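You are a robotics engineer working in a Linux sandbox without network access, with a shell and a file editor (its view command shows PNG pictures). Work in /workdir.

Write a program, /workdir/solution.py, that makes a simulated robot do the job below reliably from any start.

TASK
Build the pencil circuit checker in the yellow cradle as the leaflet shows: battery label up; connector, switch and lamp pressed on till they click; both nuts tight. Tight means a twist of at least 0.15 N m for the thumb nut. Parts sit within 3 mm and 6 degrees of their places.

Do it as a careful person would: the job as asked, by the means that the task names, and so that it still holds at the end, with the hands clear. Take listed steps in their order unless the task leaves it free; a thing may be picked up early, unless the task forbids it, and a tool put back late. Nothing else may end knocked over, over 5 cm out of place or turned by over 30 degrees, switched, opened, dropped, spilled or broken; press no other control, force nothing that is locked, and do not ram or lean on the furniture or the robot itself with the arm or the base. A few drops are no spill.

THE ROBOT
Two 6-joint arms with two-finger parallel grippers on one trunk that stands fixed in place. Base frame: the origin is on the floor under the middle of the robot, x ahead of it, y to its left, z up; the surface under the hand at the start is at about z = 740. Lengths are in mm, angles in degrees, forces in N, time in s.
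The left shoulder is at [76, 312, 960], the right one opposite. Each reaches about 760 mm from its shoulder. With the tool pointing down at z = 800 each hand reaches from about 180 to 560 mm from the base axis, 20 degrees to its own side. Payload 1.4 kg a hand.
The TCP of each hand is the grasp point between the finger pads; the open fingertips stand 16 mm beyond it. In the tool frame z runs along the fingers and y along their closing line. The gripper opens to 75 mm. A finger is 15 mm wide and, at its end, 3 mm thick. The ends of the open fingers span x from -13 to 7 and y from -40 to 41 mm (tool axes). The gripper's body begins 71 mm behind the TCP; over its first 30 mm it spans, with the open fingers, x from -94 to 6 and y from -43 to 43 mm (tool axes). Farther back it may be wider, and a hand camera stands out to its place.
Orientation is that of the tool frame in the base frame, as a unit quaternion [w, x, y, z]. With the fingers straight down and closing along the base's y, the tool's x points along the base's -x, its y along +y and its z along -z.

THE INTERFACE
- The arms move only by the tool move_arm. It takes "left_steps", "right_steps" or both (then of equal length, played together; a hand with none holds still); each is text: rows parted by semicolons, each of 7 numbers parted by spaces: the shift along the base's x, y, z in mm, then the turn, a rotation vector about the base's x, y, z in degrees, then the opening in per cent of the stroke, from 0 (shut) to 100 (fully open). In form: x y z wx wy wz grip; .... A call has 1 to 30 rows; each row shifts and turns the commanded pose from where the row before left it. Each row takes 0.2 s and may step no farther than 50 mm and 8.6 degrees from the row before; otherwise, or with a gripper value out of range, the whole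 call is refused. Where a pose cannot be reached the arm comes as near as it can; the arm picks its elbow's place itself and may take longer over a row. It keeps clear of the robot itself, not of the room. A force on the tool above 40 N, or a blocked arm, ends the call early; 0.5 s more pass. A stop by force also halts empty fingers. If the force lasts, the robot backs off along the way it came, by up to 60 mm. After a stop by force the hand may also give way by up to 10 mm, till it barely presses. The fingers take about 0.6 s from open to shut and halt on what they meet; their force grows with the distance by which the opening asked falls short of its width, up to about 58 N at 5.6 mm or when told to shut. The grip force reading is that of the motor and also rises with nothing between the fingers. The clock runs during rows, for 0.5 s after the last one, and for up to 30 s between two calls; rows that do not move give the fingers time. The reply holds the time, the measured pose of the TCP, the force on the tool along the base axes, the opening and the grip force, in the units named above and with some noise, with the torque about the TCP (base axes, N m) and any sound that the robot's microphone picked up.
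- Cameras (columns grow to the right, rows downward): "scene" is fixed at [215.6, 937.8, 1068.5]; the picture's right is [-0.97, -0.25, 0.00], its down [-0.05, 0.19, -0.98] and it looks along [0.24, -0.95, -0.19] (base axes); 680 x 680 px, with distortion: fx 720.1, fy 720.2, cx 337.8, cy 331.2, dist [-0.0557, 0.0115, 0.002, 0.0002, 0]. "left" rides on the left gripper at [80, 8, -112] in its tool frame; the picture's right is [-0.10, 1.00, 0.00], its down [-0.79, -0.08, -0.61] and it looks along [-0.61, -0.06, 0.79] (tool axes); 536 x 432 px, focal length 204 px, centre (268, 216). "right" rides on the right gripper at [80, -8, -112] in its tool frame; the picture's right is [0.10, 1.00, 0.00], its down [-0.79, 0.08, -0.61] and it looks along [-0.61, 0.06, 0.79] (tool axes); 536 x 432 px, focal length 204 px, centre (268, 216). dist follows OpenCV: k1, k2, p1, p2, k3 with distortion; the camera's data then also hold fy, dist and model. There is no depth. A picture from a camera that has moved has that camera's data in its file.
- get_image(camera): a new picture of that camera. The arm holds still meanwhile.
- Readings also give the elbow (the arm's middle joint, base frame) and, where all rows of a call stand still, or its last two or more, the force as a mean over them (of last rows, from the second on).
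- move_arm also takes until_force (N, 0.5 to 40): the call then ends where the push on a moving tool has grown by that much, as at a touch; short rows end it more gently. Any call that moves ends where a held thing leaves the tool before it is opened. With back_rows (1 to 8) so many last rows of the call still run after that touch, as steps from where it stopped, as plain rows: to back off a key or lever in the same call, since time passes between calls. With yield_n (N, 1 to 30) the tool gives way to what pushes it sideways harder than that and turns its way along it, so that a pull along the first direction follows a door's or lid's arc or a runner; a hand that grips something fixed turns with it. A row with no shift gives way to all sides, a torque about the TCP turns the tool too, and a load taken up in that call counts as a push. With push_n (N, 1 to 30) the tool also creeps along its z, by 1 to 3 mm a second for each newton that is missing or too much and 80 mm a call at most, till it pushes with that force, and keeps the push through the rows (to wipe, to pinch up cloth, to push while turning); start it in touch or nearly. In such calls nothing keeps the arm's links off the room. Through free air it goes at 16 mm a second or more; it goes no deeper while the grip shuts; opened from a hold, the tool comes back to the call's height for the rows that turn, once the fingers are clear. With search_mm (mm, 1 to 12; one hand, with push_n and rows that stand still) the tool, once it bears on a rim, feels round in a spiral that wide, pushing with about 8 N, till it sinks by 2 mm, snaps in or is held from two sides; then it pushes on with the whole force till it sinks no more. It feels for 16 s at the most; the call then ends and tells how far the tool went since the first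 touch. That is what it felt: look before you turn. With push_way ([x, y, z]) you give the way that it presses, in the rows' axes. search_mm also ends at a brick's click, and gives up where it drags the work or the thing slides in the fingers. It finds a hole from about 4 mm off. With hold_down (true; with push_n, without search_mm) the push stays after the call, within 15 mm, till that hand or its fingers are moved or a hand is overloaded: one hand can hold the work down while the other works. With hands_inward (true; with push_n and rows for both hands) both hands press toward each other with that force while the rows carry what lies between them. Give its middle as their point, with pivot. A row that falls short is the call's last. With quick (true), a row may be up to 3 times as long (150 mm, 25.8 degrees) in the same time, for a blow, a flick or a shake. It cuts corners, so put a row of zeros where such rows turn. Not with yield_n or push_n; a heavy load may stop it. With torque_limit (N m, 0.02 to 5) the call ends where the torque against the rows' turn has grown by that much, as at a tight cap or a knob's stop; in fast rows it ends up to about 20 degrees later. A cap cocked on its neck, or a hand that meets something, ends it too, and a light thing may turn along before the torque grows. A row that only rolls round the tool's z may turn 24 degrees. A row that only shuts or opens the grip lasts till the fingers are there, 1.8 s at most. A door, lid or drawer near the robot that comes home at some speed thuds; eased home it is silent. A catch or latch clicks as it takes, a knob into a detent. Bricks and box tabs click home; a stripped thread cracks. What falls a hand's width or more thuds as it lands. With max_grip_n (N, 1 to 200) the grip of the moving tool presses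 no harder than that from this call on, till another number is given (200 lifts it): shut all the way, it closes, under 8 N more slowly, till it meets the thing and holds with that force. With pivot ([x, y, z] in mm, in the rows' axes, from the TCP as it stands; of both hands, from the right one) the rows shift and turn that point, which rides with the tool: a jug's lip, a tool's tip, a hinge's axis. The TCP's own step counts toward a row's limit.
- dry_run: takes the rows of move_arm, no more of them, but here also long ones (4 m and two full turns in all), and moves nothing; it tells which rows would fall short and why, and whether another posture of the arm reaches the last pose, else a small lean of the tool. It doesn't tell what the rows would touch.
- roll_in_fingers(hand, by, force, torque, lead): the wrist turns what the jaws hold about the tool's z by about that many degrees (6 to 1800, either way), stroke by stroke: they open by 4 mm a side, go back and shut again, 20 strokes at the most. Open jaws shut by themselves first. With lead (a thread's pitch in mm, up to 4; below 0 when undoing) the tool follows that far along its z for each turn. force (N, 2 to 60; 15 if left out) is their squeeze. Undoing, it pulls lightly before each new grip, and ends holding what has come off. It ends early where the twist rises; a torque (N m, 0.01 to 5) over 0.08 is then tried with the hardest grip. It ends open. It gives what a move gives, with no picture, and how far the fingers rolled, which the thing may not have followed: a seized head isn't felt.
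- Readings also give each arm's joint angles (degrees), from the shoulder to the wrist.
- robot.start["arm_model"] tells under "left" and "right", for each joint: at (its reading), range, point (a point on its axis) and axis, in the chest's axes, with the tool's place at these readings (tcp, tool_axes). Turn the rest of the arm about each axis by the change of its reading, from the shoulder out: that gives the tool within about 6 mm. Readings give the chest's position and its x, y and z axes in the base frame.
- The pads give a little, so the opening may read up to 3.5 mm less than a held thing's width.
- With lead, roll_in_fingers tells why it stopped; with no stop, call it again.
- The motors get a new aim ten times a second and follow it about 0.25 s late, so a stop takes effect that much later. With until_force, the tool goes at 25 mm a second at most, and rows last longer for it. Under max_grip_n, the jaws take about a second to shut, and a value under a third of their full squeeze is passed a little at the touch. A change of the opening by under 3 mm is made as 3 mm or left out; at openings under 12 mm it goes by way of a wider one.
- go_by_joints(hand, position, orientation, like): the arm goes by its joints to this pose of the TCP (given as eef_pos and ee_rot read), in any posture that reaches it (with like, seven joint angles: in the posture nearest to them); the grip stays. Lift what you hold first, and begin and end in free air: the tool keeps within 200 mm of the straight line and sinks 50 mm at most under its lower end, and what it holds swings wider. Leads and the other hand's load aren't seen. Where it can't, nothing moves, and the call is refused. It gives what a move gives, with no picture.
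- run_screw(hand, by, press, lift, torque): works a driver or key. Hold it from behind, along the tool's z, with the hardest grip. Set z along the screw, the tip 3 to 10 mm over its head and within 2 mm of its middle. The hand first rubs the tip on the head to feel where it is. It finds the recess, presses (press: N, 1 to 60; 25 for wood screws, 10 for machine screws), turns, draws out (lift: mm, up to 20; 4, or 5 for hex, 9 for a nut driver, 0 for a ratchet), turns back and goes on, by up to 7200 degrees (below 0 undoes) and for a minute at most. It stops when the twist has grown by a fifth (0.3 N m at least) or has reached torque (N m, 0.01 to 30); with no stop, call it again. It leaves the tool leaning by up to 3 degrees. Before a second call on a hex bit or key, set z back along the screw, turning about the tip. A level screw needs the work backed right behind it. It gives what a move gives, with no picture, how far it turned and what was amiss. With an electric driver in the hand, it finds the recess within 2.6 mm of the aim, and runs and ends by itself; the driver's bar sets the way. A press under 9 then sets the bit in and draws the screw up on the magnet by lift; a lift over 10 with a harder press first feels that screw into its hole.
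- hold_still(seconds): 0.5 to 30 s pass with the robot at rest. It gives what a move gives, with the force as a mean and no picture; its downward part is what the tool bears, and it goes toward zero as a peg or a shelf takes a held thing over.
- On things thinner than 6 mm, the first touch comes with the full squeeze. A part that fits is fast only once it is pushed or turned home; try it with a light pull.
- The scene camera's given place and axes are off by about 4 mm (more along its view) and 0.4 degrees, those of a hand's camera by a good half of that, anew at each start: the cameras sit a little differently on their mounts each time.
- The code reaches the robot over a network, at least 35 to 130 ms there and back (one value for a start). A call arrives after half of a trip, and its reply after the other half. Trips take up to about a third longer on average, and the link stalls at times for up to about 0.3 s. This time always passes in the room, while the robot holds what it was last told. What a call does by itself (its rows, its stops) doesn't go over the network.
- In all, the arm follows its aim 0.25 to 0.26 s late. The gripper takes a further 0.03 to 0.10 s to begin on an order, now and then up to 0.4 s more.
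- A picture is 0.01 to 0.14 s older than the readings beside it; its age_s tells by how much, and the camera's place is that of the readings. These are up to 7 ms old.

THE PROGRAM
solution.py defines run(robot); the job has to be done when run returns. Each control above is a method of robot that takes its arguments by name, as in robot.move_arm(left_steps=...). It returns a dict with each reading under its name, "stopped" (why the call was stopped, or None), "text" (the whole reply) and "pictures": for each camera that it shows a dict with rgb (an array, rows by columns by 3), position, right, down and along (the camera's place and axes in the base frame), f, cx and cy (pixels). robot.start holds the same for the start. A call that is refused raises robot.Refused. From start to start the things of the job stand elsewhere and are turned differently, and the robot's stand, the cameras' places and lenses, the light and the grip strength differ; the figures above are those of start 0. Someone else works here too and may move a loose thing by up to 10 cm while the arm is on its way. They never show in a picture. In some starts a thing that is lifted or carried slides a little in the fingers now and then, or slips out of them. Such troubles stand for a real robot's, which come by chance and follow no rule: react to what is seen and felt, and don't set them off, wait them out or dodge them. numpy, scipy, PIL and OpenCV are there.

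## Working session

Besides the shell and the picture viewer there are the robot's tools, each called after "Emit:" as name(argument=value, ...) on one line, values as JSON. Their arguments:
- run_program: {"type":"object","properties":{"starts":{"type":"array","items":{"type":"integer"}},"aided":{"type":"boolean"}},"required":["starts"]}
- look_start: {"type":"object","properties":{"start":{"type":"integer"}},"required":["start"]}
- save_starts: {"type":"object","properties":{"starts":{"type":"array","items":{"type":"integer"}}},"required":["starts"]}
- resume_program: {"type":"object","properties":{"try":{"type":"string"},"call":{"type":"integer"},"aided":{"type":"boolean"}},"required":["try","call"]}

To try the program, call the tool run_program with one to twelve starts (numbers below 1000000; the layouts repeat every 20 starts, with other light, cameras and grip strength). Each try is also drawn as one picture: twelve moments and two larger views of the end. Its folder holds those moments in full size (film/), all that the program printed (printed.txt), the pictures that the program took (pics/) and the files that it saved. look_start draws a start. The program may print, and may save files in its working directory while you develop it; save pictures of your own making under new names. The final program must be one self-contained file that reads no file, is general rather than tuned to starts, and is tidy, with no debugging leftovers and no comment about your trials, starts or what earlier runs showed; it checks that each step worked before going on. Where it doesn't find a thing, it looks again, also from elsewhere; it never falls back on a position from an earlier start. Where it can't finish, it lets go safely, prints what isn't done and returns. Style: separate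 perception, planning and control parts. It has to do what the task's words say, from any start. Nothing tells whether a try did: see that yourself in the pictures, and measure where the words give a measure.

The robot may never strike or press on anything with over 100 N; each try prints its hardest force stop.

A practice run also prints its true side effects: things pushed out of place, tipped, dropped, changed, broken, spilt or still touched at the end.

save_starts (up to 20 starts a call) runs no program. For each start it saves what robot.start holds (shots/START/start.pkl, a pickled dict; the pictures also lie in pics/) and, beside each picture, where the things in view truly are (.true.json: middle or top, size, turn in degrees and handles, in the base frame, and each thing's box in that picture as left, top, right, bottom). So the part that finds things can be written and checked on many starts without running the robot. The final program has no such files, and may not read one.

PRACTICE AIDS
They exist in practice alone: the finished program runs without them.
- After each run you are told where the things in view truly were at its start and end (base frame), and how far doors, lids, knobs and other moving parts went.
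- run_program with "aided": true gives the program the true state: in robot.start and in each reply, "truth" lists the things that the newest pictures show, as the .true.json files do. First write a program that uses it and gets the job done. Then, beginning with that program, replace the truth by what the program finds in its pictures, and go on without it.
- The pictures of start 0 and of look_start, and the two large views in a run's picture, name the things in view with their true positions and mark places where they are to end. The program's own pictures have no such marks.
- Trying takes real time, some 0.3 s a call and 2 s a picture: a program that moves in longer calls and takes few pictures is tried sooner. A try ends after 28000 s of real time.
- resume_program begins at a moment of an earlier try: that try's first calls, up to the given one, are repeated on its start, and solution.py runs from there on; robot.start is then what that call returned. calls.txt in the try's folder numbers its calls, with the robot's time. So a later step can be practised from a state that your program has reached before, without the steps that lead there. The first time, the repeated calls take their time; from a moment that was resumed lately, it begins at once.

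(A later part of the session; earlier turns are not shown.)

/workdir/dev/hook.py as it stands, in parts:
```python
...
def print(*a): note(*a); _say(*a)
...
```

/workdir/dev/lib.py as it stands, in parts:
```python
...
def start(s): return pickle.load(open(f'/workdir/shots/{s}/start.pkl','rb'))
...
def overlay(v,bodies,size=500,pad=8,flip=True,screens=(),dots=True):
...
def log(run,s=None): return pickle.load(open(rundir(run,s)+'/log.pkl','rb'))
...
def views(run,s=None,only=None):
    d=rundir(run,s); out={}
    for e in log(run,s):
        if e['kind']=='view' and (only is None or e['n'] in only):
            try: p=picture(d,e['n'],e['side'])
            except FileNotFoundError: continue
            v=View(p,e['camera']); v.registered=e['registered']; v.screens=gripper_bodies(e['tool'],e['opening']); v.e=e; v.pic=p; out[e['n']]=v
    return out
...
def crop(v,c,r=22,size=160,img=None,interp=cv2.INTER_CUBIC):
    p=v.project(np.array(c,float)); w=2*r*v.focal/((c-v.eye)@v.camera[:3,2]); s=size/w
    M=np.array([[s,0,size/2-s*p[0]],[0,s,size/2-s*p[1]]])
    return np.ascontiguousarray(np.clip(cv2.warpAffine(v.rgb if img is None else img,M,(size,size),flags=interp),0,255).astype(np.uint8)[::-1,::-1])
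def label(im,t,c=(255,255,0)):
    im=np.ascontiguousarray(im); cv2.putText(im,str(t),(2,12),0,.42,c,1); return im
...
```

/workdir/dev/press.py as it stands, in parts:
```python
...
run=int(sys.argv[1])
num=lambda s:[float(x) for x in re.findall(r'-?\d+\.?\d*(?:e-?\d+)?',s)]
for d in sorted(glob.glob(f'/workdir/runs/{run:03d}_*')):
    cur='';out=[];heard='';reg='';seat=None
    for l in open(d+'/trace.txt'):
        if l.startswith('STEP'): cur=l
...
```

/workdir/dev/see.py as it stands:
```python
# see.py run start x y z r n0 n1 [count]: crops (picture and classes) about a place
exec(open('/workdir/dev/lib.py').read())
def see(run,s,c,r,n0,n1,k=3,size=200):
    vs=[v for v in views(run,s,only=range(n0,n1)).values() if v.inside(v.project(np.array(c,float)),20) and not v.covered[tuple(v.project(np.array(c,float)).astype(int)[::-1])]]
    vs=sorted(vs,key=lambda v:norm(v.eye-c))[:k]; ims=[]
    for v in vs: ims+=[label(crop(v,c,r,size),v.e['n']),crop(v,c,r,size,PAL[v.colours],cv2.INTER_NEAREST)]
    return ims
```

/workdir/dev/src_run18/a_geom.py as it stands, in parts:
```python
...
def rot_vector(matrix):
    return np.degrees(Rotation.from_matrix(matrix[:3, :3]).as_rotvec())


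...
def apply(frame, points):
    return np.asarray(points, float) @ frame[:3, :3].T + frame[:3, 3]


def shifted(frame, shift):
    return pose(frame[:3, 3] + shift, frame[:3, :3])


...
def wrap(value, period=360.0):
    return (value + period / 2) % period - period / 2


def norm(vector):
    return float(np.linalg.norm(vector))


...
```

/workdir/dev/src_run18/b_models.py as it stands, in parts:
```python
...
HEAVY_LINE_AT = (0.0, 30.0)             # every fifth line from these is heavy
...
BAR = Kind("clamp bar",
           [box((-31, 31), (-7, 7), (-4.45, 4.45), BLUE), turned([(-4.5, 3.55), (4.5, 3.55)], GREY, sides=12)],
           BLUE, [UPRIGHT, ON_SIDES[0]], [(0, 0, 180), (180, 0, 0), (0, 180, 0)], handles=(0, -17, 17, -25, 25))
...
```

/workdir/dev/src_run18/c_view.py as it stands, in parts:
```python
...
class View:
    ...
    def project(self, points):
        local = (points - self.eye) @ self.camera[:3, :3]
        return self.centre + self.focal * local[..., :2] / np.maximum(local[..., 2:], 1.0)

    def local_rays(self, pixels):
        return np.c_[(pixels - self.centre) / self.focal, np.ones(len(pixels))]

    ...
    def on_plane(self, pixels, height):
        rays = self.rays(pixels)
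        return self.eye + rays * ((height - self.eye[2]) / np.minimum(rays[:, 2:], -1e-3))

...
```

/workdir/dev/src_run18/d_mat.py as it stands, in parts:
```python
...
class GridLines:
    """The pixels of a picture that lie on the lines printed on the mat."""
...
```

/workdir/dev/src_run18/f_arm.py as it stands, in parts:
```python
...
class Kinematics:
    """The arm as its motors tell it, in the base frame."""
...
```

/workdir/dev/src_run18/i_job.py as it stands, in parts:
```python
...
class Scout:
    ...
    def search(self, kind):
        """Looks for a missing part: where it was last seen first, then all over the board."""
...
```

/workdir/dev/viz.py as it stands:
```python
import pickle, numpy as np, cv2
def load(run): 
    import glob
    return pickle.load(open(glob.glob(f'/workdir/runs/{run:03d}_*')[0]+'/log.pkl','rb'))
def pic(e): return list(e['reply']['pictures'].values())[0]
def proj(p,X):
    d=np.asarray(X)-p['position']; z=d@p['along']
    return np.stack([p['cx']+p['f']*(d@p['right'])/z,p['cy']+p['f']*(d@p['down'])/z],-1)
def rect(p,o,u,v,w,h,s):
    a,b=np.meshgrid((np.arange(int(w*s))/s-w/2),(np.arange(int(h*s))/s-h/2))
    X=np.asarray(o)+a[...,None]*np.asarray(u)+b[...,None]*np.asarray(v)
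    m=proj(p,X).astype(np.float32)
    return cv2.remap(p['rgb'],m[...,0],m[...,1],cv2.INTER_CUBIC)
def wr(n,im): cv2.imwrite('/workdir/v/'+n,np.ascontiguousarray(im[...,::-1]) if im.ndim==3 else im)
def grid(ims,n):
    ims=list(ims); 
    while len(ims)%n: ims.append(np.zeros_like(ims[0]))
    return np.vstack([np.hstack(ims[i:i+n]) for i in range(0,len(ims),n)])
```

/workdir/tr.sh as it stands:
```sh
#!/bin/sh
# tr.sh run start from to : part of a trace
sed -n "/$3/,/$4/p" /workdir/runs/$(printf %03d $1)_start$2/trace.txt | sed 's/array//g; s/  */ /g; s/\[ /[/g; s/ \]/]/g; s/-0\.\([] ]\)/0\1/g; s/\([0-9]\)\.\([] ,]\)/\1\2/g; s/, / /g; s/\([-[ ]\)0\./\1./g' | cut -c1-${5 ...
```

View /workdir/v/a.png

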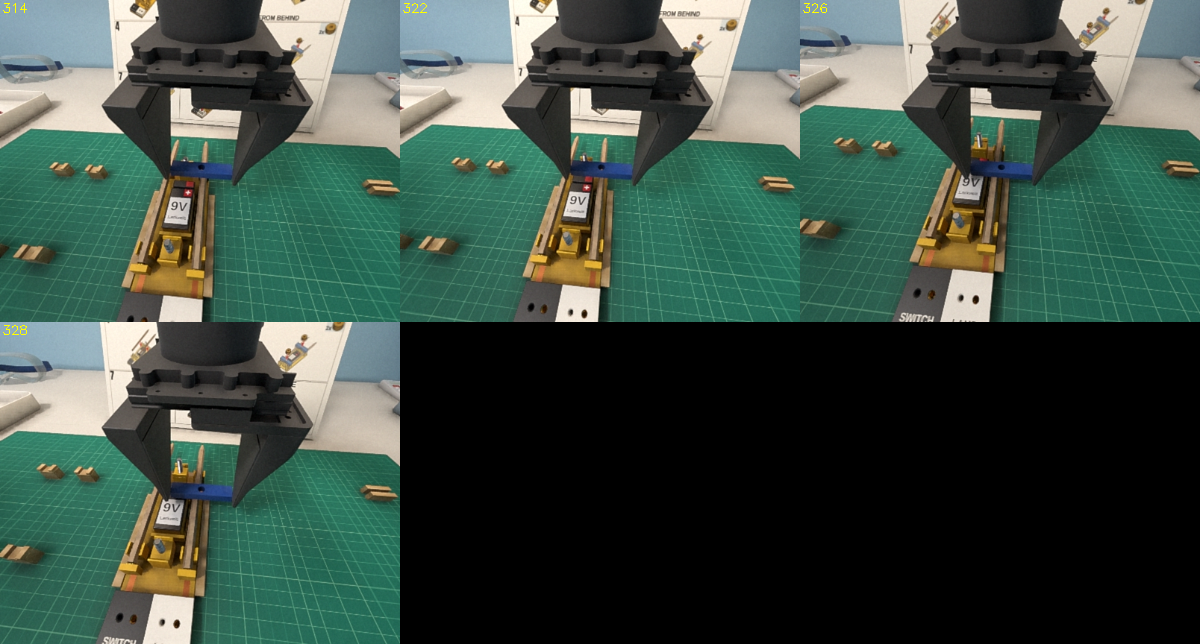

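```bash
cd /workdir && ./tr.sh 18 134 "#311 " "#323 " 190 | grep -v "seat\|recheck\|watch" | head -20; sed -n '1,/^class Calibration/p' src/f_arm.py; cat > /tmp/t.py <<'EOF'
exec(open('dev/see.py').read())
for e in log(18,134):
    if e['n'] in range(311,324):
        if e['kind']=='move': print(e['n'],e['reply']['right_joint angles'],e['reply']['right_eef_pos'],{k:v for k,v in e['reply'].items() if 'allow' in k})
        else: print('   ',e['angles'])
print([(j['at'],j['range']) for j in start(14)['arm_model']['right']['joints']] if 'joints' in start(14)['arm_model']['right'] else start(14)['arm_model']['right'].keys())
for run in (16,18):
  for d in sorted(glob.glob(f'runs/{run:03d}_*')):
    L=pickle.load(open(d+'/log.pkl','rb')); print(d[-3:],min(min(e['reply'][s+'_joint angles'][3] for s in ('left','right')) for e in L if e['kind']=='move'),end='; ')
EOF
python3 /tmp/t.py
```

```text
 #311 look [24.8 -14 68.6] off [16.4 11.3 25.5 3 -5.2 .1] 
 lowered 13.1 [13.82 8.73 -13.31 -2.55 4.57 .01] 15.3
 CAUGHT at 28.3
 #312 t=431/890 r 4 [-6 -1.9 19.5 -.5 .3 .1] g54 F [-1.6 -.7 .4] T [.03 .0 .01] w 60.6 49.6 
 #313 t=434/894 r 10 [.1 0 -.4 0 0 0] g54 F [.3 .0 1.0] T [-.02 .01 .03] w 60.6 48.7 
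 #314 look [11.3 -21.7 68.4] off [-.5 -1.5 -2.8 -.2 .4 -.3] 
 line up [25.41 16.91 5.58 -.8 1.35 .02]
 #315 t=437/900 r 10 [-3.9 -1.9 -2 -.6 1 0] g54 F [-.6 -1.4 -1.8] T [.0 .03 .03] w 60.6 48.8 
 #316 look [13.4 -19.4 79.8] off [18.6 12.8 26.6 3.7 -5.9 .1] 
 line up [22.95 14.47 -6.22 -1.52 2.61 .13]
 #317 t=440/906 r 11 [-12.6 -9.3 -22.6 -2.5 3.9 0] g54 F [.4 .5 .1] T [.08 -.06 .05] w 60.6 48.8 
 #318 look [-.1 -28.2 44.6] off [-6.4 -5.8 -9.5 -.9 1.6 -.1] 
 line up [38 23.91 30.09 .75 -1.8 -.16]
 #319 t=443/912 r 11 [6.1 4.7 20.3 1.5 -2.3 0] g54 F [-1.2 .0 .1] T [.11 -.12 .02] w 60.6 49.4 
 #320 look [-1.1 -28.6 47] off [-11.4 -5.8 -18.5 -2.4 3.6 0] 
 line up [38.89 24.66 27.65 1.43 -1.4 .37]
 #321 t=446/917 r 11 [8.1 4.5 19.4 2 -2.5 .3] g54 F [-17.8 -12.0 -4.3] T [.07 -.08 -.03] w 60.6 49.3 
 #322 look [6.2 -23.5 68.2] off [4.2 2.9 .3 .3 -.7 .1] 
 line up [30.94 18.93 5.66 -.54 1.43 -.07]
 #323 t=448/920 r 7 [-5.6 -4.4 -13.7 -1.2 2.2 0] g54 F [-12.1 -7.9 -2.1] T [.07 -.11 -.02] w 60.6 49.4 
# ======================================================================================
# Planning: the arm's kinematics, calibrated as it goes
# ======================================================================================


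class Kinematics:
    """The arm as its motors tell it, in the base frame."""

    def __init__(self, start, side):
        model = {key: np.array(value, float) for key, value in start["arm_model"][side].items()}
        moving = np.linalg.norm(model["axis"], axis=1) > 0.5
        self.limits = model["range"][moving]
        self.points, self.axes = model["point"][moving] + start["chest position"], unit(model["axis"][moving])
        self.home = pose(model["tcp"] + start["chest position"], model["tool_axes"].T)
        self.home, self.points, self.axes = self.chain(-model["at"][moving])
        self.axes, self.home[:3, :3] = self.axes.round(), self.home[:3, :3].round()
        self.points[:, 1] = self.points[0, 1]
        self.points[4:] = self.points[5, 0], self.points[0, 1], self.points[4, 2]
        self.wrist = apply(inv(self.home), self.points[5])
        upper, fore = np.diff(self.points[1:4], axis=0)
        self.stretched = np.degrees(np.arctan2(upper[0], upper[2]) - np.arctan2(fore[0], fore[2]))

    def chain(self, angles):
        """The tool's pose, with a point on each joint's axis and the axes."""
        frame, points, axes = np.eye(4), [], []
        for point, axis, angle in zip(self.points, self.axes, angles):
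            points.append(apply(frame, point))
            axes.append(frame[:3, :3] @ axis)
            turn = rot(axis * angle)
            frame = frame @ pose(point - turn @ point, turn)
        return frame @ self.home, np.array(points), np.array(axes)

    def solve(self, tool):
        """The joint angles for one tool pose or an array of them."""
        wrist = tool[..., :3, :3] @ self.wrist + tool[..., :3, 3] - self.points[0]
        heading = np.arctan2(wrist[..., 1], wrist[..., 0])
        x, y, up = np.moveaxis(tool[..., :3, :3] @ self.home[:3, :3].T, (-2, -1), (0, 1))
        ahead, across = np.cos(heading) * x + np.sin(heading) * y, np.cos(heading) * y - np.sin(heading) * x
        sense = self.axes[4, 0]
        pitch, roll = np.arctan2(sense * ahead[1], sense * up[1]), np.arctan2(sense * across[0], -sense * across[2])
        foot, upper, fore, short = (complex(link[2], link[0]) for link in np.diff(self.points[:5], axis=0))
        span = wrist[..., 2] + 1j * np.hypot(wrist[..., 0], wrist[..., 1]) - foot - short * np.exp(1j * pitch)
        bend = np.arccos(np.clip((abs(span) ** 2 - abs(upper) ** 2 - abs(fore) ** 2) / (2 * abs(upper * fore)), -1, 1))
        elbow = bend + np.radians(self.stretched)
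        shoulder = np.angle(span / (upper + fore * np.exp(1j * elbow)))
        return wrap(np.degrees(np.stack([heading * self.axes[0, 2], shoulder, elbow, pitch - shoulder - elbow,
                                         np.arccos(np.clip(across[1], -1, 1)), roll], axis=-1)))

    def spare(self, angles):
        """The degrees left before a joint's limit or the arm's full stretch."""
        to_limits = np.minimum(angles - self.limits[:, 0], self.limits[:, 1] - angles).min(-1)
        return np.minimum(to_limits, (angles[..., 2] - self.stretched - 20) / 2)


class Calibration:
    [33.89 80.14 13.76 78.14 95.68 34.41]
312 [34.1, 75.4, 0.0, 17.3, 77.2, 95.8, 34.4] [494.6, 3.7, 830.7] {"right joints allow a turn about the tool's z of": [80.0, 0.0]}
313 [34.1, 75.5, 0.0, 16.8, 77.1, 95.6, 34.4] [495.4, 5.2, 832.2] {"right joints allow a turn about the tool's z of": [10.0, 0.0]}
    [34.13 74.59 18.56 76.2  95.59 34.3 ]
315 [34.1, 78.1, 0.0, 15.6, 81.3, 95.6, 34.6] [478.7, -6.2, 813.8] {"right joints allow a turn about the tool's z of": [0.0, 0.0]}
    [34.11 76.95 18.09 80.03 95.59 34.55]
317 [34.0, 79.9, 0.0, 15.6, 80.3, 94.9, 34.0] [477.7, -5.4, 799.0] {"right joints allow a turn about the tool's z of": [80.0, 0.0]}
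    [34.07 78.62 18.16 78.96 94.96 34.11]
319 [34.1, 76.0, 0.0, 17.9, 77.1, 95.5, 34.6] [491.7, 2.7, 823.1] {"right joints allow a turn about the tool's z of": [0.0, 0.0]}
    [34.08 76.42 16.9  77.63 95.49 34.57]
321 [34.0, 73.5, 0.0, 21.2, 76.5, 95.2, 34.1] [488.4, 0.5, 830.1] {"right joints allow a turn about the tool's z of": [80.0, 0.0]}
    [34.01 72.75 22.73 75.67 95.16 34.18]
323 [33.8, 76.4, 0.0, 18.7, 78.2, 95.1, 34.1] [485.0, -3.6, 816.1] {"right joints allow a turn about the tool's z of": [80.0, 0.0]}
dict_keys(['at', 'range', 'point', 'axis', 'slides', 'tcp', 'tool_axes'])
100 16.0; 101 42.4; 102 44.8; 103 23.9; 107 43.8; 109 41.3; 110 45.4; 112 62.9; 115 48.4; 116 50.5; 117 42.6; 119 40.0; 120 17.2; 121 44.1; 123 24.0; 124 21.8; 125 49.1; 126 47.9; 127 43.1; 128 41.3; 131 42.6; 132 57.3; 133 52.6; 134 14.1; 
```

```bash
cd /workdir; ./tr.sh 18 134 "#300 " "#311 " 170 | grep -v "seat\|recheck\|watch" | head -24; cat > /tmp/t.py <<'EOF'
exec(open('dev/see.py').read())
K=Kinematics(start(14),'right'); print(K.stretched,K.limits.tolist())
for e in log(18,134):
    if e['n'] in range(300,312):
        if e['kind']=='move': print(e['n'],e['reply']['right_joint angles'],e['reply']['right_eef_pos'])
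for s in (120,123,124):
    print(s,[(e['n'],e['side'][0],e['reply'][e['side']+'_joint angles'][3]) for e in log(18,s) if e['kind']=='move' and e['reply'][e['side']+'_joint angles'][3]<32][:14])
EOF
python3 /tmp/t.py
```

```text
 #300 t=419/864 r 10 [-1 -1.1 -.2 1.1 1.6 .3] g54 F [.0 .6 -1.6] T [.02 .01 -.01] w 60.6 49.1 
 #301 look [41 -3.8 80] off [7.4 4 14.6 2.1 -3.2 0] 
 line up [-3.81 -1.38 -16.2 -2.91 4.98 .1]
 #302 t=422/870 r 11 [-13.4 -8.4 -17.7 -2.3 3.8 .1] g54 F [-15.0 -10.0 1.3] T [.1 -.03 .03] w 60.6 49.4 
 #303 look [11.4 -20.7 44.5] off [-8.2 -5.4 -5.9 -.4 .8 0] 
 line up [28 16.67 21.39 1.56 -.15 -.2]
 #304 t=424/876 r 10 [.6 -.9 12.5 1.4 .4 -.1] g54 F [.3 -.4 -.5] T [.0 .02 -.02] w 60.6 49.1 
 #305 look [25.6 -13.9 69.9] off [8.1 4.9 6.9 .8 -1.5 0] 
 line up [13.02 9.04 -4.9 -1.58 2.49 .04]
 #306 t=427/881 r 10 [-7.5 -4.8 -8.3 -1.4 2 .1] g54 F [-.2 -.1 -.8] T [-.01 .02 .0] w 60.6 49.5 
 #307 look [10.9 -22.9 56.8] off [-3.1 -1.3 -2.7 -.3 .5 0] 
 line up [28.59 18.5 8.82 .75 1.2 -.25]
 #308 t=428/883 r 2 [-.1 -.8 -2.1 .8 .8 -.2] g54 F [-9.5 -6.4 -2.0] T [.01 -.03 .0] w 60.6 49.2 
 #309 look [4.2 -26 45.8] off [-1.7 .1 -.6 -.1 0 .1] 
 lowered 17.8 [35.92 21.81 15.7 1.23 -.81 -.19] -14.9
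 #310 t=430/887 r 4 [3.1 1.5 -6.4 .6 -.2 -.1] g54 F [-.4 -.2 -1.1] T [.01 -.02 .02] w 60.6 48.7 
 #311 look [24.8 -14 68.6] off [16.4 11.3 25.5 3 -5.2 .1] 
13.772104624388318 [[-148.0, 173.0], [-88.0, 118.0], [2.0, 175.0], [-88.0, 88.0], [2.0, 178.0], [-118.0, 118.0]]
300 [35.0, 77.3, 0.0, 14.3, 73.4, 98.8, 34.7] [512.8, 15.7, 827.8]
302 [35.0, 76.8, 0.0, 20.1, 73.7, 98.1, 34.8] [494.6, 5.7, 805.4]
304 [34.4, 77.5, 0.0, 14.1, 76.3, 96.9, 34.5] [502.6, 8.6, 825.8]
306 [34.4, 77.6, 0.0, 15.8, 77.4, 97.0, 34.4] [493.9, 2.4, 817.1]
308 [34.1, 77.2, 0.0, 19.3, 76.3, 96.1, 34.4] [488.7, -1.3, 806.2]
310 [33.9, 79.9, 0.0, 14.2, 77.9, 95.7, 34.4] [492.5, 0.3, 803.8]
120 [(2, 'r', 17.2), (4, 'r', 17.8)]
123 [(19, 'l', 24.0), (21, 'l', 26.5)]
124 [(19, 'l', 21.8), (21, 'l', 22.7)]
```

```bash
cd /workdir && ./tr.sh 18 134 "open 75.62" "#300 " 190 | grep -v "seat\|recheck\|watch" | sed -n '1,/#300 /p' | tail -18; cat > /tmp/t.py <<'EOF'
exec(open('dev/see.py').read())
for e in log(18,134):
    if e['n'] in range(290,301):
        if e['kind']=='move': print(e['n'],e['reply']['right_joint angles'],e['reply']['right_eef_pos'])
        else: print('      ',e['angles'])
EOF
python3 /tmp/t.py
```

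```text
 #289 t=407/834 r 10 [.9 -.9 -.6 -.1 .2 -.1] g54 F [2.6 1.9 -.6] T [-.01 .03 .03] w 60.6 49.3 
 #290 look [35.3 -6.8 63.9] off [0 -2 -.5 0 -.1 -.1] 
 line up [.82 1.45 1.64 .03 -.06 -.05]
 #291 t=410/840 r 10 [.1 1.5 1.2 .2 -.1 .1] g54 F [2.2 1.3 .1] T [-.01 .0 .0] w 60.6 49.1 
 #292 look [35.9 -4.9 66.6] off [-1.3 -.7 -.2 .1 -.1 0] 
 line up [.13 -.5 -1.27 -.28 .48 .11]
 #293 t=411/844 r 3 [.3 -.2 -5.4 0 .1 .1] g54 F [2.7 1.0 3.6] T [-.05 .0 -.01] w 60.6 49.5 
 #294 look [36.4 -4.5 62.8] off [-.3 .2 0 .1 -.2 0] 
 lowered 17.7 [-.36 -.84 -2.11 -.24 .54 .09] 2.3
 #295 t=412/849 r 3 [-.9 -1 -5.2 -.2 .5 0] g54 F [2.0 1.5 7.0] T [-.02 -.07 .03] w 60.6 48.9 
 #296 look [36.5 -4.4 62.7] off [-.7 1.1 1.3 .1 -.2 .1] 
 lowered 13.0 [-.49 -.9 -6.71 -.27 .63 .09] 6.9
 CAUGHT at 19.9
 #297 t=414/854 r 3 [2.3 1.7 10.4 .1 -.2 0] g54 F [-1.1 -.4 6.0] T [.02 -.08 -.01] w 60.6 49.4 
 #298 t=416/858 r 10 [-.2 -.2 -.1 0 0 0] g54 F [-5.8 -4.1 1.4] T [.08 -.01 -.02] w 60.6 48.6 
 #299 look [28.5 -11.2 61.6] off [-6 -4.1 -.8 .1 0 0] 
 line up [9.34 6.96 3.02 .57 2.45 .12]
 #300 t=419/864 r 10 [-1 -1.1 -.2 1.1 1.6 .3] g54 F [.0 .6 -1.6] T [.02 .01 -.01] w 60.6 49.1 
       [ 35.6   70.36  28.72  65.25 100.69  34.93]
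291 [35.7, 70.9, 0.0, 27.0, 65.9, 100.8, 35.2] [513.1, 17.9, 829.3]
       [ 35.69  70.7   27.5   65.61 100.73  35.21]
293 [35.6, 70.4, 0.0, 29.2, 64.4, 100.8, 35.2] [512.6, 17.1, 824.8]
       [ 35.66  70.2   29.48  64.27 100.75  35.19]
295 [35.6, 70.2, 0.0, 29.7, 64.0, 100.7, 35.2] [512.9, 16.1, 823.4]
       [ 35.56  69.85  30.51  63.59 100.73  35.2 ]
297 [35.7, 73.1, 0.0, 21.0, 67.2, 100.7, 35.2] [522.3, 24.5, 838.2]
298 [35.5, 74.2, 0.0, 21.2, 70.0, 100.6, 35.1] [510.8, 14.8, 824.9]
       [ 35.57  73.55  22.61  69.21 100.69  35.12]
300 [35.0, 77.3, 0.0, 14.3, 73.4, 98.8, 34.7] [512.8, 15.7, 827.8]
```

```bash
cd /workdir && ./tr.sh 18 134 "#268 " "#290 " 200 | grep "plan\|recheck\|at grip\|gripped\|watch\|line up" | head -16; cat > /tmp/t.py <<'EOF'
exec(open('dev/see.py').read())
vs=views(18,134,only=range(270,297)); ims=[]
for k,v in vs.items():
    if v.e['held']: print(k,v.e['held'][1][:3,3],rot_vector(v.e['held'][1]),v.e['tool'][:3,2])
ks=sorted(vs)[-9::2][:5]+[296]
for k in ks:
    v=vs[k]; c=apply(v.e['tool'],(0,0,12))
    ims.append(label(overlay(v,[(BAR.solids,v.e['tool']@v.e['held'][1])],400,25) if v.e['held'] else crop(v,c,50,400),k))
wr('a.png',grid(ims,3))
EOF
python3 /tmp/t.py
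```

```text
 watch [50.33 .92 46.66] in hand [0 .02 0 -.01 -.1 .02] .44
 watch [49.44 .24 47.19] in hand [0 -.09 .04 0 -.07 -.02] .43
 line up [1.19 .76 2.19 .07 -.12 -.09]
 watch [49.56 1.21 49.24] in hand [0 -.02 .01 -.03 -.14 .06] .44
 line up [1.08 -.17 .12 .03 .02 -.18]
 watch [51.48 .51 49.78] in hand [0 -.08 .16 -.01 -.44 .01] .44
 line up [-.84 .54 -.31 -.17 .44 .01]
 watch [50.07 .48 49.8] in hand [0 -.04 -.07 -.03 -.1 .06] .43
 line up [.57 .57 -.49 0 .21 .12]
 watch [52.9 3.03 54.43] in hand [0 -.07 .03 .04 .15 -.09] .41
 line up [-2.26 -2.02 -5.06 -.64 .91 -.08]
 watch [51.06 1.87 46.68] in hand [0 0 -.03 -.01 -.2 -.02] .46
 watch [51.1 1.87 46.67] in hand [0 -.04 .01 0 -.27 -.04] .45
 watch [48.58 -2.72 46.83] in hand [0 -.09 .15 .03 -.11 -.07] .46
 line up [2.08 2.15 2.63 .29 -.41 .11]
 watch [49.78 .38 50.24] in hand [0 -.01 .08 -.04 -.28 .07] .43
271 [-10.05   5.07  19.33] [-119.99 -118.98   15.83] [ 0.25 -0.   -0.97]
273 [-10.06   5.04  19.32] [-120.   -118.99   15.82] [ 0.26 -0.   -0.97]
275 [-10.06   5.03  19.32] [-120.04 -118.99   15.76] [ 0.26 -0.   -0.97]
277 [-10.07   5.01  19.28] [-120.12 -119.06   15.63] [ 0.26 -0.   -0.97]
279 [-10.06   5.    19.3 ] [-120.15 -119.05   15.59] [ 0.27  0.01 -0.96]
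281 [-10.07   4.98  19.29] [-120.1  -119.06   15.65] [ 0.26  0.   -0.97]
283 [-10.06   4.98  19.3 ] [-120.13 -119.1    15.58] [ 0.26  0.   -0.97]
286 [-10.06   4.97  19.29] [-120.16 -119.15   15.5 ] [ 0.24 -0.01 -0.97]
288 [-10.07   4.94  19.25] [-120.16 -119.2    15.47] [ 0.25 -0.   -0.97]
290 [-10.08   4.94  19.23] [-120.23 -119.22   15.38] [ 0.25 -0.   -0.97]
292 [-10.09   4.91  19.21] [-120.27 -119.24   15.31] [ 0.25  0.   -0.97]
294 [-10.09   4.9   19.18] [-120.34 -119.33   15.18] [ 0.25  0.   -0.97]
296 [-10.09   4.9   19.2 ] [-120.41 -119.35   15.08] [ 0.25  0.   -0.97]
```

View /workdir/v/a.png

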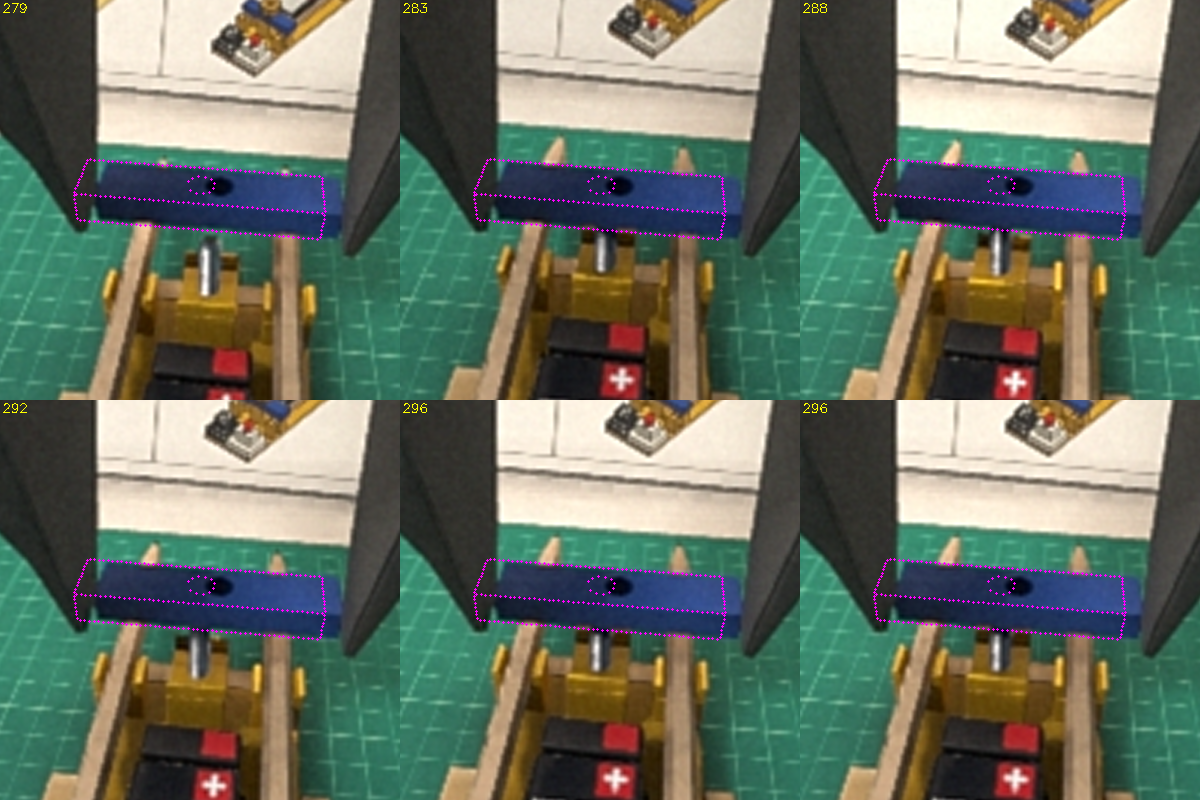

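```bash
cd /workdir && awk '/open 75\/62/{f=1} f' runs/018_start134/trace.txt | grep "recheck\|at grip\|gripped\|watch\|CAUGHT" | head -14 | sed 's/  */ /g'; cat > /tmp/t.py <<'EOF'
exec(open('dev/lib.py').read())
import re
num=lambda s:[float(x) for x in re.findall(r'-?\d+\.?\d*(?:e-?\d+)?',s)]
for d in sorted(glob.glob('runs/018_*')+glob.glob('runs/016_*')):
    out=[];cur=''
    for l in open(d+'/trace.txt'):
        if l.startswith('  plan'): cur=l.split()[1][:3]+(re.search(r'open \d+/(\d+)',l) or [0,''])[1]
        if l.startswith('   gripped'):
            v=num(l); g=1
            if norm(v[:3])>2.6 or norm(v[3:6])>4: out.append('%s G%s'%(cur,np.round(v[:7],1).tolist()))
        if l.startswith('   watch'):
            v=num(l)[3:]
            if norm(v[:3])>1.5 or norm(v[3:6])>3: out.append('%s W%s'%(cur,np.round(v[:7],1).tolist()))
    if out: print(d[5:],*[o.replace(', ',' ') for o in out[:5]])
EOF
python3 /tmp/t.py
```

```text
 recheck [-0.07 0.05 -0. ] 0.67 1.09 8544
 recheck [ 0. -0.07 0.3 ] 0.61 1.05 8711
 recheck [ 0. 0.03 -0.35] 0.60 1.00 9060
 at grip [ 0. 1.18 -0.08 -0.09 -0.08 -0.21]
 gripped [-1.03 0.37 -0.93 -0.08 0.05 -0.1 ] 0.61 moved [ 0.64 -0.86 0.35]
 watch [-49.25 268.55 22.88] in hand [-0. -0. -0.02 0.04 0.29 0.06] 0.64
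 watch [-49.92 270.57 13.66] in hand [-0.01 -0.02 -0.03 -0.01 0.1 0.05] 0.62
 watch [-50.56 269.56 14.52] in hand [-0. -0.01 -0.01 -0.03 0.08 0.07] 0.61
 watch [-49.85 270.29 14.65] in hand [-0. -0.01 0.02 -0.03 -0.1 0.03] 0.60
 watch [-49.27 270.24 9.73] in hand [-0.01 -0.02 -0.02 -0.02 -0.12 0.01] 0.61
 watch [-49.34 270.15 4.63] in hand [-0.02 -0.08 -0.02 0.01 0.05 0.05] 0.63
 recheck [-0.24 -0.07 -0.01] 0.76 0.76 3444
 recheck [0.07 0.04 0.01] 0.69 0.76 3285
 recheck [-0. 0.08 0.02] 0.66 0.66 3184
016_start102 con26 W[0.0 0.1 0.1 0.0 -3.8 -0.2 0.5] cla62 W[0.0 -0.1 0.5 0.1 -3.1 -0.1 0.3] swi16 G[-4.6 0.1 -2.6 0.2 -0.5 1.3 0.4]
016_start103 con10 G[-0.5 -1.0 -2.4 -0.0 0.1 0.4 0.6]
016_start109 thu22 G[-0.9 -0.1 -3.0 0.2 -0.0 2.0 0.5]
016_start110 con26 G[-1.2 0.0 -2.7 -0.1 0.1 -0.3 0.5] swi16 G[-3.5 0.1 -0.7 0.0 -0.5 -0.3 0.3]
016_start112 con26 W[-0.0 -0.0 -0.2 -2.8 -1.7 -0.1 0.5] con26 W[0.0 0.0 0.1 -2.9 -1.6 -0.0 0.6] con26 W[-0.0 -0.0 -0.2 -3.3 -1.8 0.2 0.5] con26 W[0.0 0.0 0.1 -2.7 -1.5 -0.0 0.6]
016_start115 bat26 G[-3.6 -0.2 -1.0 -0.1 -0.1 0.2 0.6] thu22 G[2.0 -0.1 1.7 -0.8 0.2 -2.4 0.5]
016_start116 pen8 W[0.0 -0.1 1.6 0.2 0.6 -0.0 0.7] thu22 G[-0.1 -0.0 -0.3 -0.1 -0.0 -4.0 0.4]
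016_start119 con26 W[-0.0 -0.0 0.0 -0.0 -3.2 -0.2 0.5] con26 W[0.0 0.0 -1.5 0.0 -1.1 -0.0 0.2] con26 W[-0.0 -0.0 1.6 0.0 0.2 -0.0 0.4]
018_start120 bat26 G[-3.6 1.1 -2.0 -0.0 -0.4 1.1 0.3] cla62 W[0.0 -0.1 0.8 0.1 -4.6 0.0 0.7] cla62 W[-0.0 0.1 -0.7 -0.0 3.6 0.0 0.5] lam16 G[-2.3 0.5 -2.0 -0.0 0.1 -0.6 0.4]
018_start123 cla62 W[0.0 -0.0 -0.5 -0.1 3.1 0.1 0.7] thu22 G[-0.3 0.1 -0.7 -0.4 0.1 4.1 0.6] swi16 W[0.0 0.0 -1.5 -2.4 -0.1 0.2 0.3] swi16 G[0.9 0.6 1.1 -2.7 0.0 4.0 0.4] swi16 W[-0.1 0.0 -1.7 -0.3 0.0 -0.1 0.4]
018_start124 swi16 W[0.3 -0.0 -2.8 -0.5 0.1 -0.2 0.4]
018_start132 cla14 W[-0.0 -0.0 -1.6 -0.0 1.8 -0.2 0.6]
018_start134 cla62 G[-9.4 5.2 5.2 -0.4 0.1 -0.5 0.5] cla62 W[0.0 0.0 1.3 -0.0 -5.1 -0.0 0.5] cla62 W[-0.0 -0.0 1.2 -0.0 -3.2 -0.0 0.4] thu22 G[-1.8 0.3 1.3 -2.4 -0.0 -3.6 0.6] lam16 G[-2.6 0.3 -0.9 -0.3 0.5 -0.3 0.5]
```

```bash
cd /workdir && grep -B22 -A8 "gripped \[-9\.[34]" runs/018_start134/trace.txt | grep -v "seat" | sed 's/  */ /g; s/ T \[[^]]*\]//' | cut -c1-150
```

```text
 plan clamp bar True 24.9 ('right', 'open 75/62', array([ 0. , 6.01, 14.5 ]), 'pick z,x', array([ 0.21, 0.32, -0.92]), array([-0.52, -0.76, -0.38]), '
 #196 t=296/558 l 24 [-256.9 388.1 157.3 -3.4 22.4 2. ] g12 F [-0.56, -0.62, -0.32] w 11.7 0.3 
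 #197 t=300/564 r 17 [ 82.2 354.3 -152.3 10.7 -18.8 56.9] g75 F [-0.6, -0.6, 1.1] w 75.0 0.0 
 #198 look [-122.2 -102.9 50.8] off [ 1.3 -0. 0.1 -0.2 -0.1 -0.2] 
 recheck [0.04 0.08 0. ] 0.58 1.07 8140
 #199 t=303/570 r 10 [ -0.1 0. -18.4 0.5 0.2 0.5] g75 F [0.6, 0.9, -0.5] w 75.0 0.0 
 #200 look [-121. -102.6 33.4] off [ 0.2 0.2 0.1 -0.1 0. 0.2] 
 recheck [ 0.14 -0.24 -0.17] 0.53 1.08 8903
 #201 t=304/573 r 3 [ -1.2 -0.5 -14.4 0. -0.2 -0.4] g75 F [0.6, -0.4, -0.3] w 75.0 0.0 
 #202 look [-121.5 -92.8 18.6] off [ 0.6 9.1 -0.1 -0. 0.1 -0.1] 
 recheck [-0.62 -0.2 -0.24] 0.13 0.54 10501
 at grip [ -1.22 -10.59 0.36 -0.09 -0.18 -0.47]
 #203 t=305/577 r 2 [-1.4 -7.6 0.3 -0.1 -0.1 -0.6] g75 F [0.5, 0.6, 0.6] w 75.0 0.1 
 #204 look [-124.1 -97.8 16.6] off [-0.2 10.7 -0.4 -0.1 0. 0.1] 
 recheck [-0.17 -0.62 0.57] 0.14 0.54 9788
 at grip [ 1.26 -6.23 2.44 -0.38 0.07 0.46]
 #205 t=306/580 r 2 [ 1. -5. 1.8 -0.3 0. 0.9] g75 F [1.1, 0.8, -0.6] w 75.0 0.2 
 #206 look [-123.8 -112.2 19. ] off [-0.4 0.6 -0.4 -0.1 0.1 -0. ] 
 recheck [ 0.62 0.92 -0.37] 0.55 1.05 8251
 at grip [ 1.49 9.14 0. -0.14 0.3 -0.16]
 #207 t=309/586 r 8 [0. 0. 0. 0. 0. 0.] g54 {'max_grip_n': 200.0} F [-0.02, 0.01, -0.12] w 60.6 48.8 
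 #208 look [-123.4 -113.8 20.2] off [-0.1 0.1 -0.1 -0. 0. 0.1] 
 gripped [-9.4 5.15 5.25 -0.4 0.13 -0.47] 0.53 moved [0.56 1.1 1.07]
 #209 t=315/599 r 23 [156.1 108.9 57.6 2.6 -0.6 -56.3] g54 F [0.8, 0.4, 1.0] w 60.6 48.8 
 #210 look [ 33.8 -11.4 76.8] off [ 0.3 -1.5 -0.6 -0.1 0.2 -0. ] 
 watch [50.28 -6.23 60.72] in hand [ 0. -0.03 -0.1 -0.1 1.19 0.16] 0.57
 #211 t=317/606 r 10 [ -0.8 6.8 -11.7 0.2 -1. -0.8] g54 F [-0.1, -0.5, 1.0] w 60.6 48.7 
 #212 look [33.1 -3.6 64.5] off [-1. 0.9 0. -0.1 0. 0.2] 
 watch [50.11 1.16 49.43] in hand [-0. -0.03 0.53 -0.02 -2.79 0.01] 0.69
```

```bash
cd /workdir && cat > /tmp/t.py <<'EOF'
exec(open('dev/lib.py').read())
import re
num=lambda s:[float(x) for x in re.findall(r'-?\d+\.?\d*(?:e-?\d+)?',s)]
for d in sorted(glob.glob('runs/018_*')):
    big=[]
    for l in open(d+'/trace.txt'):
        if ' look ' in l:
            v=num(l)
            if max(abs(v[4]),abs(v[5]))>5: big.append((int(v[0]),round(v[4]),round(v[5])))
    print(d[-3:],*big[:14])
vs=views(18,134,only=(202,206)); ims=[]
for v in vs.values():
    L=GridLines(v); ims+=[np.uint8(v.rgb)[::-1,::-1],np.uint8(v.rgb*L.mat[...,None])[::-1,::-1]]
wr('a.png',grid(ims[:2],2))
EOF
python3 /tmp/t.py | sed 's/, /,/g'
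```

```text
120
121
123 (602,1,12) (604,0,-11) (606,0,9) (608,0,-6) (610,0,9) (612,0,-9)
124
125
126 (9,6,0)
127 (188,1,9) (190,-1,-7) (196,-1,-20) (199,0,9) (201,-1,-8) (203,0,8) (205,-1,-7) (209,0,9) (212,-1,9) (214,0,-8) (216,0,9) (218,-1,-6) (220,0,8) (222,-1,-6)
128 (9,-7,1)
131
132 (568,4,5) (597,4,5)
133
134 (202,1,9) (204,0,11) (299,-6,-4) (301,7,4) (303,-8,-5) (305,8,5) (311,16,11) (316,19,13) (318,-6,-6) (320,-11,-6) (331,6,0) (418,-2,-5) (450,1,5)
```

View /workdir/v/a.png

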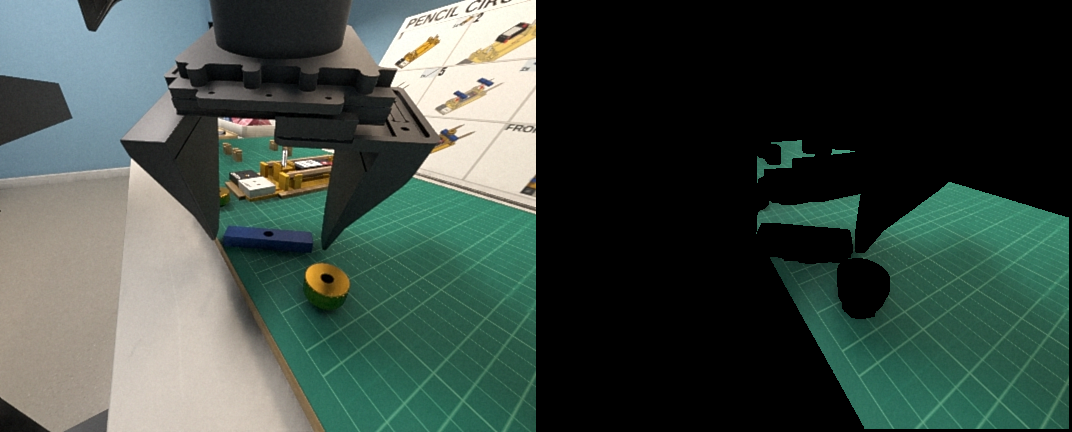

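```bash
cd /workdir && cat > /tmp/t.py <<'EOF'
exec(open('dev/lib.py').read())
def bins(v,camera,axis,w=0.08):
    L=GridLines(v); share=np.float32(L.mat)
    mean=cv2.GaussianBlur(L.shade*share,(0,0),4)/np.maximum(cv2.GaussianBlur(share,(0,0),4),1e-3); contrast=(L.shade-mean)[L.mat]
    rays=v.local_rays(np.argwhere(L.mat)[:,::-1])@camera[:3,:3].T; depth=camera[2,3]/np.maximum(-rays[:,2],1e-3)
    lines=(camera[axis,3]+rays[:,axis]*depth-HEAVY_LINE_AT[axis])/10; on=(depth<350)&(np.abs(wrap(lines,1.))<w); n=np.round(lines[on]).astype(int)%5
    return np.bincount(n,contrast[on],5)/(np.bincount(n,minlength=5)+20)
ims=[]
for s,n,dy in ((134,202,-10),(134,206,0),(127,188,-10),(127,196,20),(127,199,-10),(123,602,-10)):
    v=views(18,s,only=[n])[n]; v.camera=shifted(v.camera,(0,dy,0)); print(s,n,v.eye,bins(v,v.camera,0)*100,bins(v,v.camera,1)*100)
    c=v.on_plane(np.array([[268,130.]]),0)[0]; X,Y=np.meshgrid(c[0]+np.arange(100,-100,-.5),c[1]+np.arange(100,-100,-.5),indexing='ij')
    p=v.project(np.dstack([X,Y,0*X]).reshape(-1,3)).reshape(400,400,2).astype(np.float32); im=np.uint8(np.clip(cv2.remap(v.rgb,p,None,cv2.INTER_CUBIC),0,255))
    for y in range(-320,331,50): j=int((c[1]+100-y)*2); cv2.line(im,(j,388),(j,399),(255,0,0),1)
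    ims.append(label(im,(s,n)))
wr('a.png',grid(ims,3))
EOF
python3 /tmp/t.py
```

```text
134 202 [-179.32 -200.9    91.99] [15.4   7.57  7.48  7.96  7.22] [9.8  4.46 8.15 0.79 9.81]
134 206 [-182.36 -210.3    91.76] [15.51  7.56  7.63  7.9   7.27] [9.66 5.15 8.1  0.83 8.99]
127 188 [-107.32 -206.09   85.53] [12.46  6.07  6.03  6.44  6.11] [7.85 2.06 7.95 0.96 8.3 ]
127 196 [-107.39 -206.58   77.39] [12.06  5.96  5.74  6.23  6.  ] [8.01 1.81 8.24 0.79 8.23]
127 199 [-108.19 -207.28   82.47] [12.16  5.88  6.02  6.15  5.78] [8.1  1.92 8.05 0.85 8.18]
123 602 [ -35.17 -313.75   80.39] [14.99  7.79  7.01  6.97  6.61] [12.06  7.62  9.16  4.84 13.34]
```

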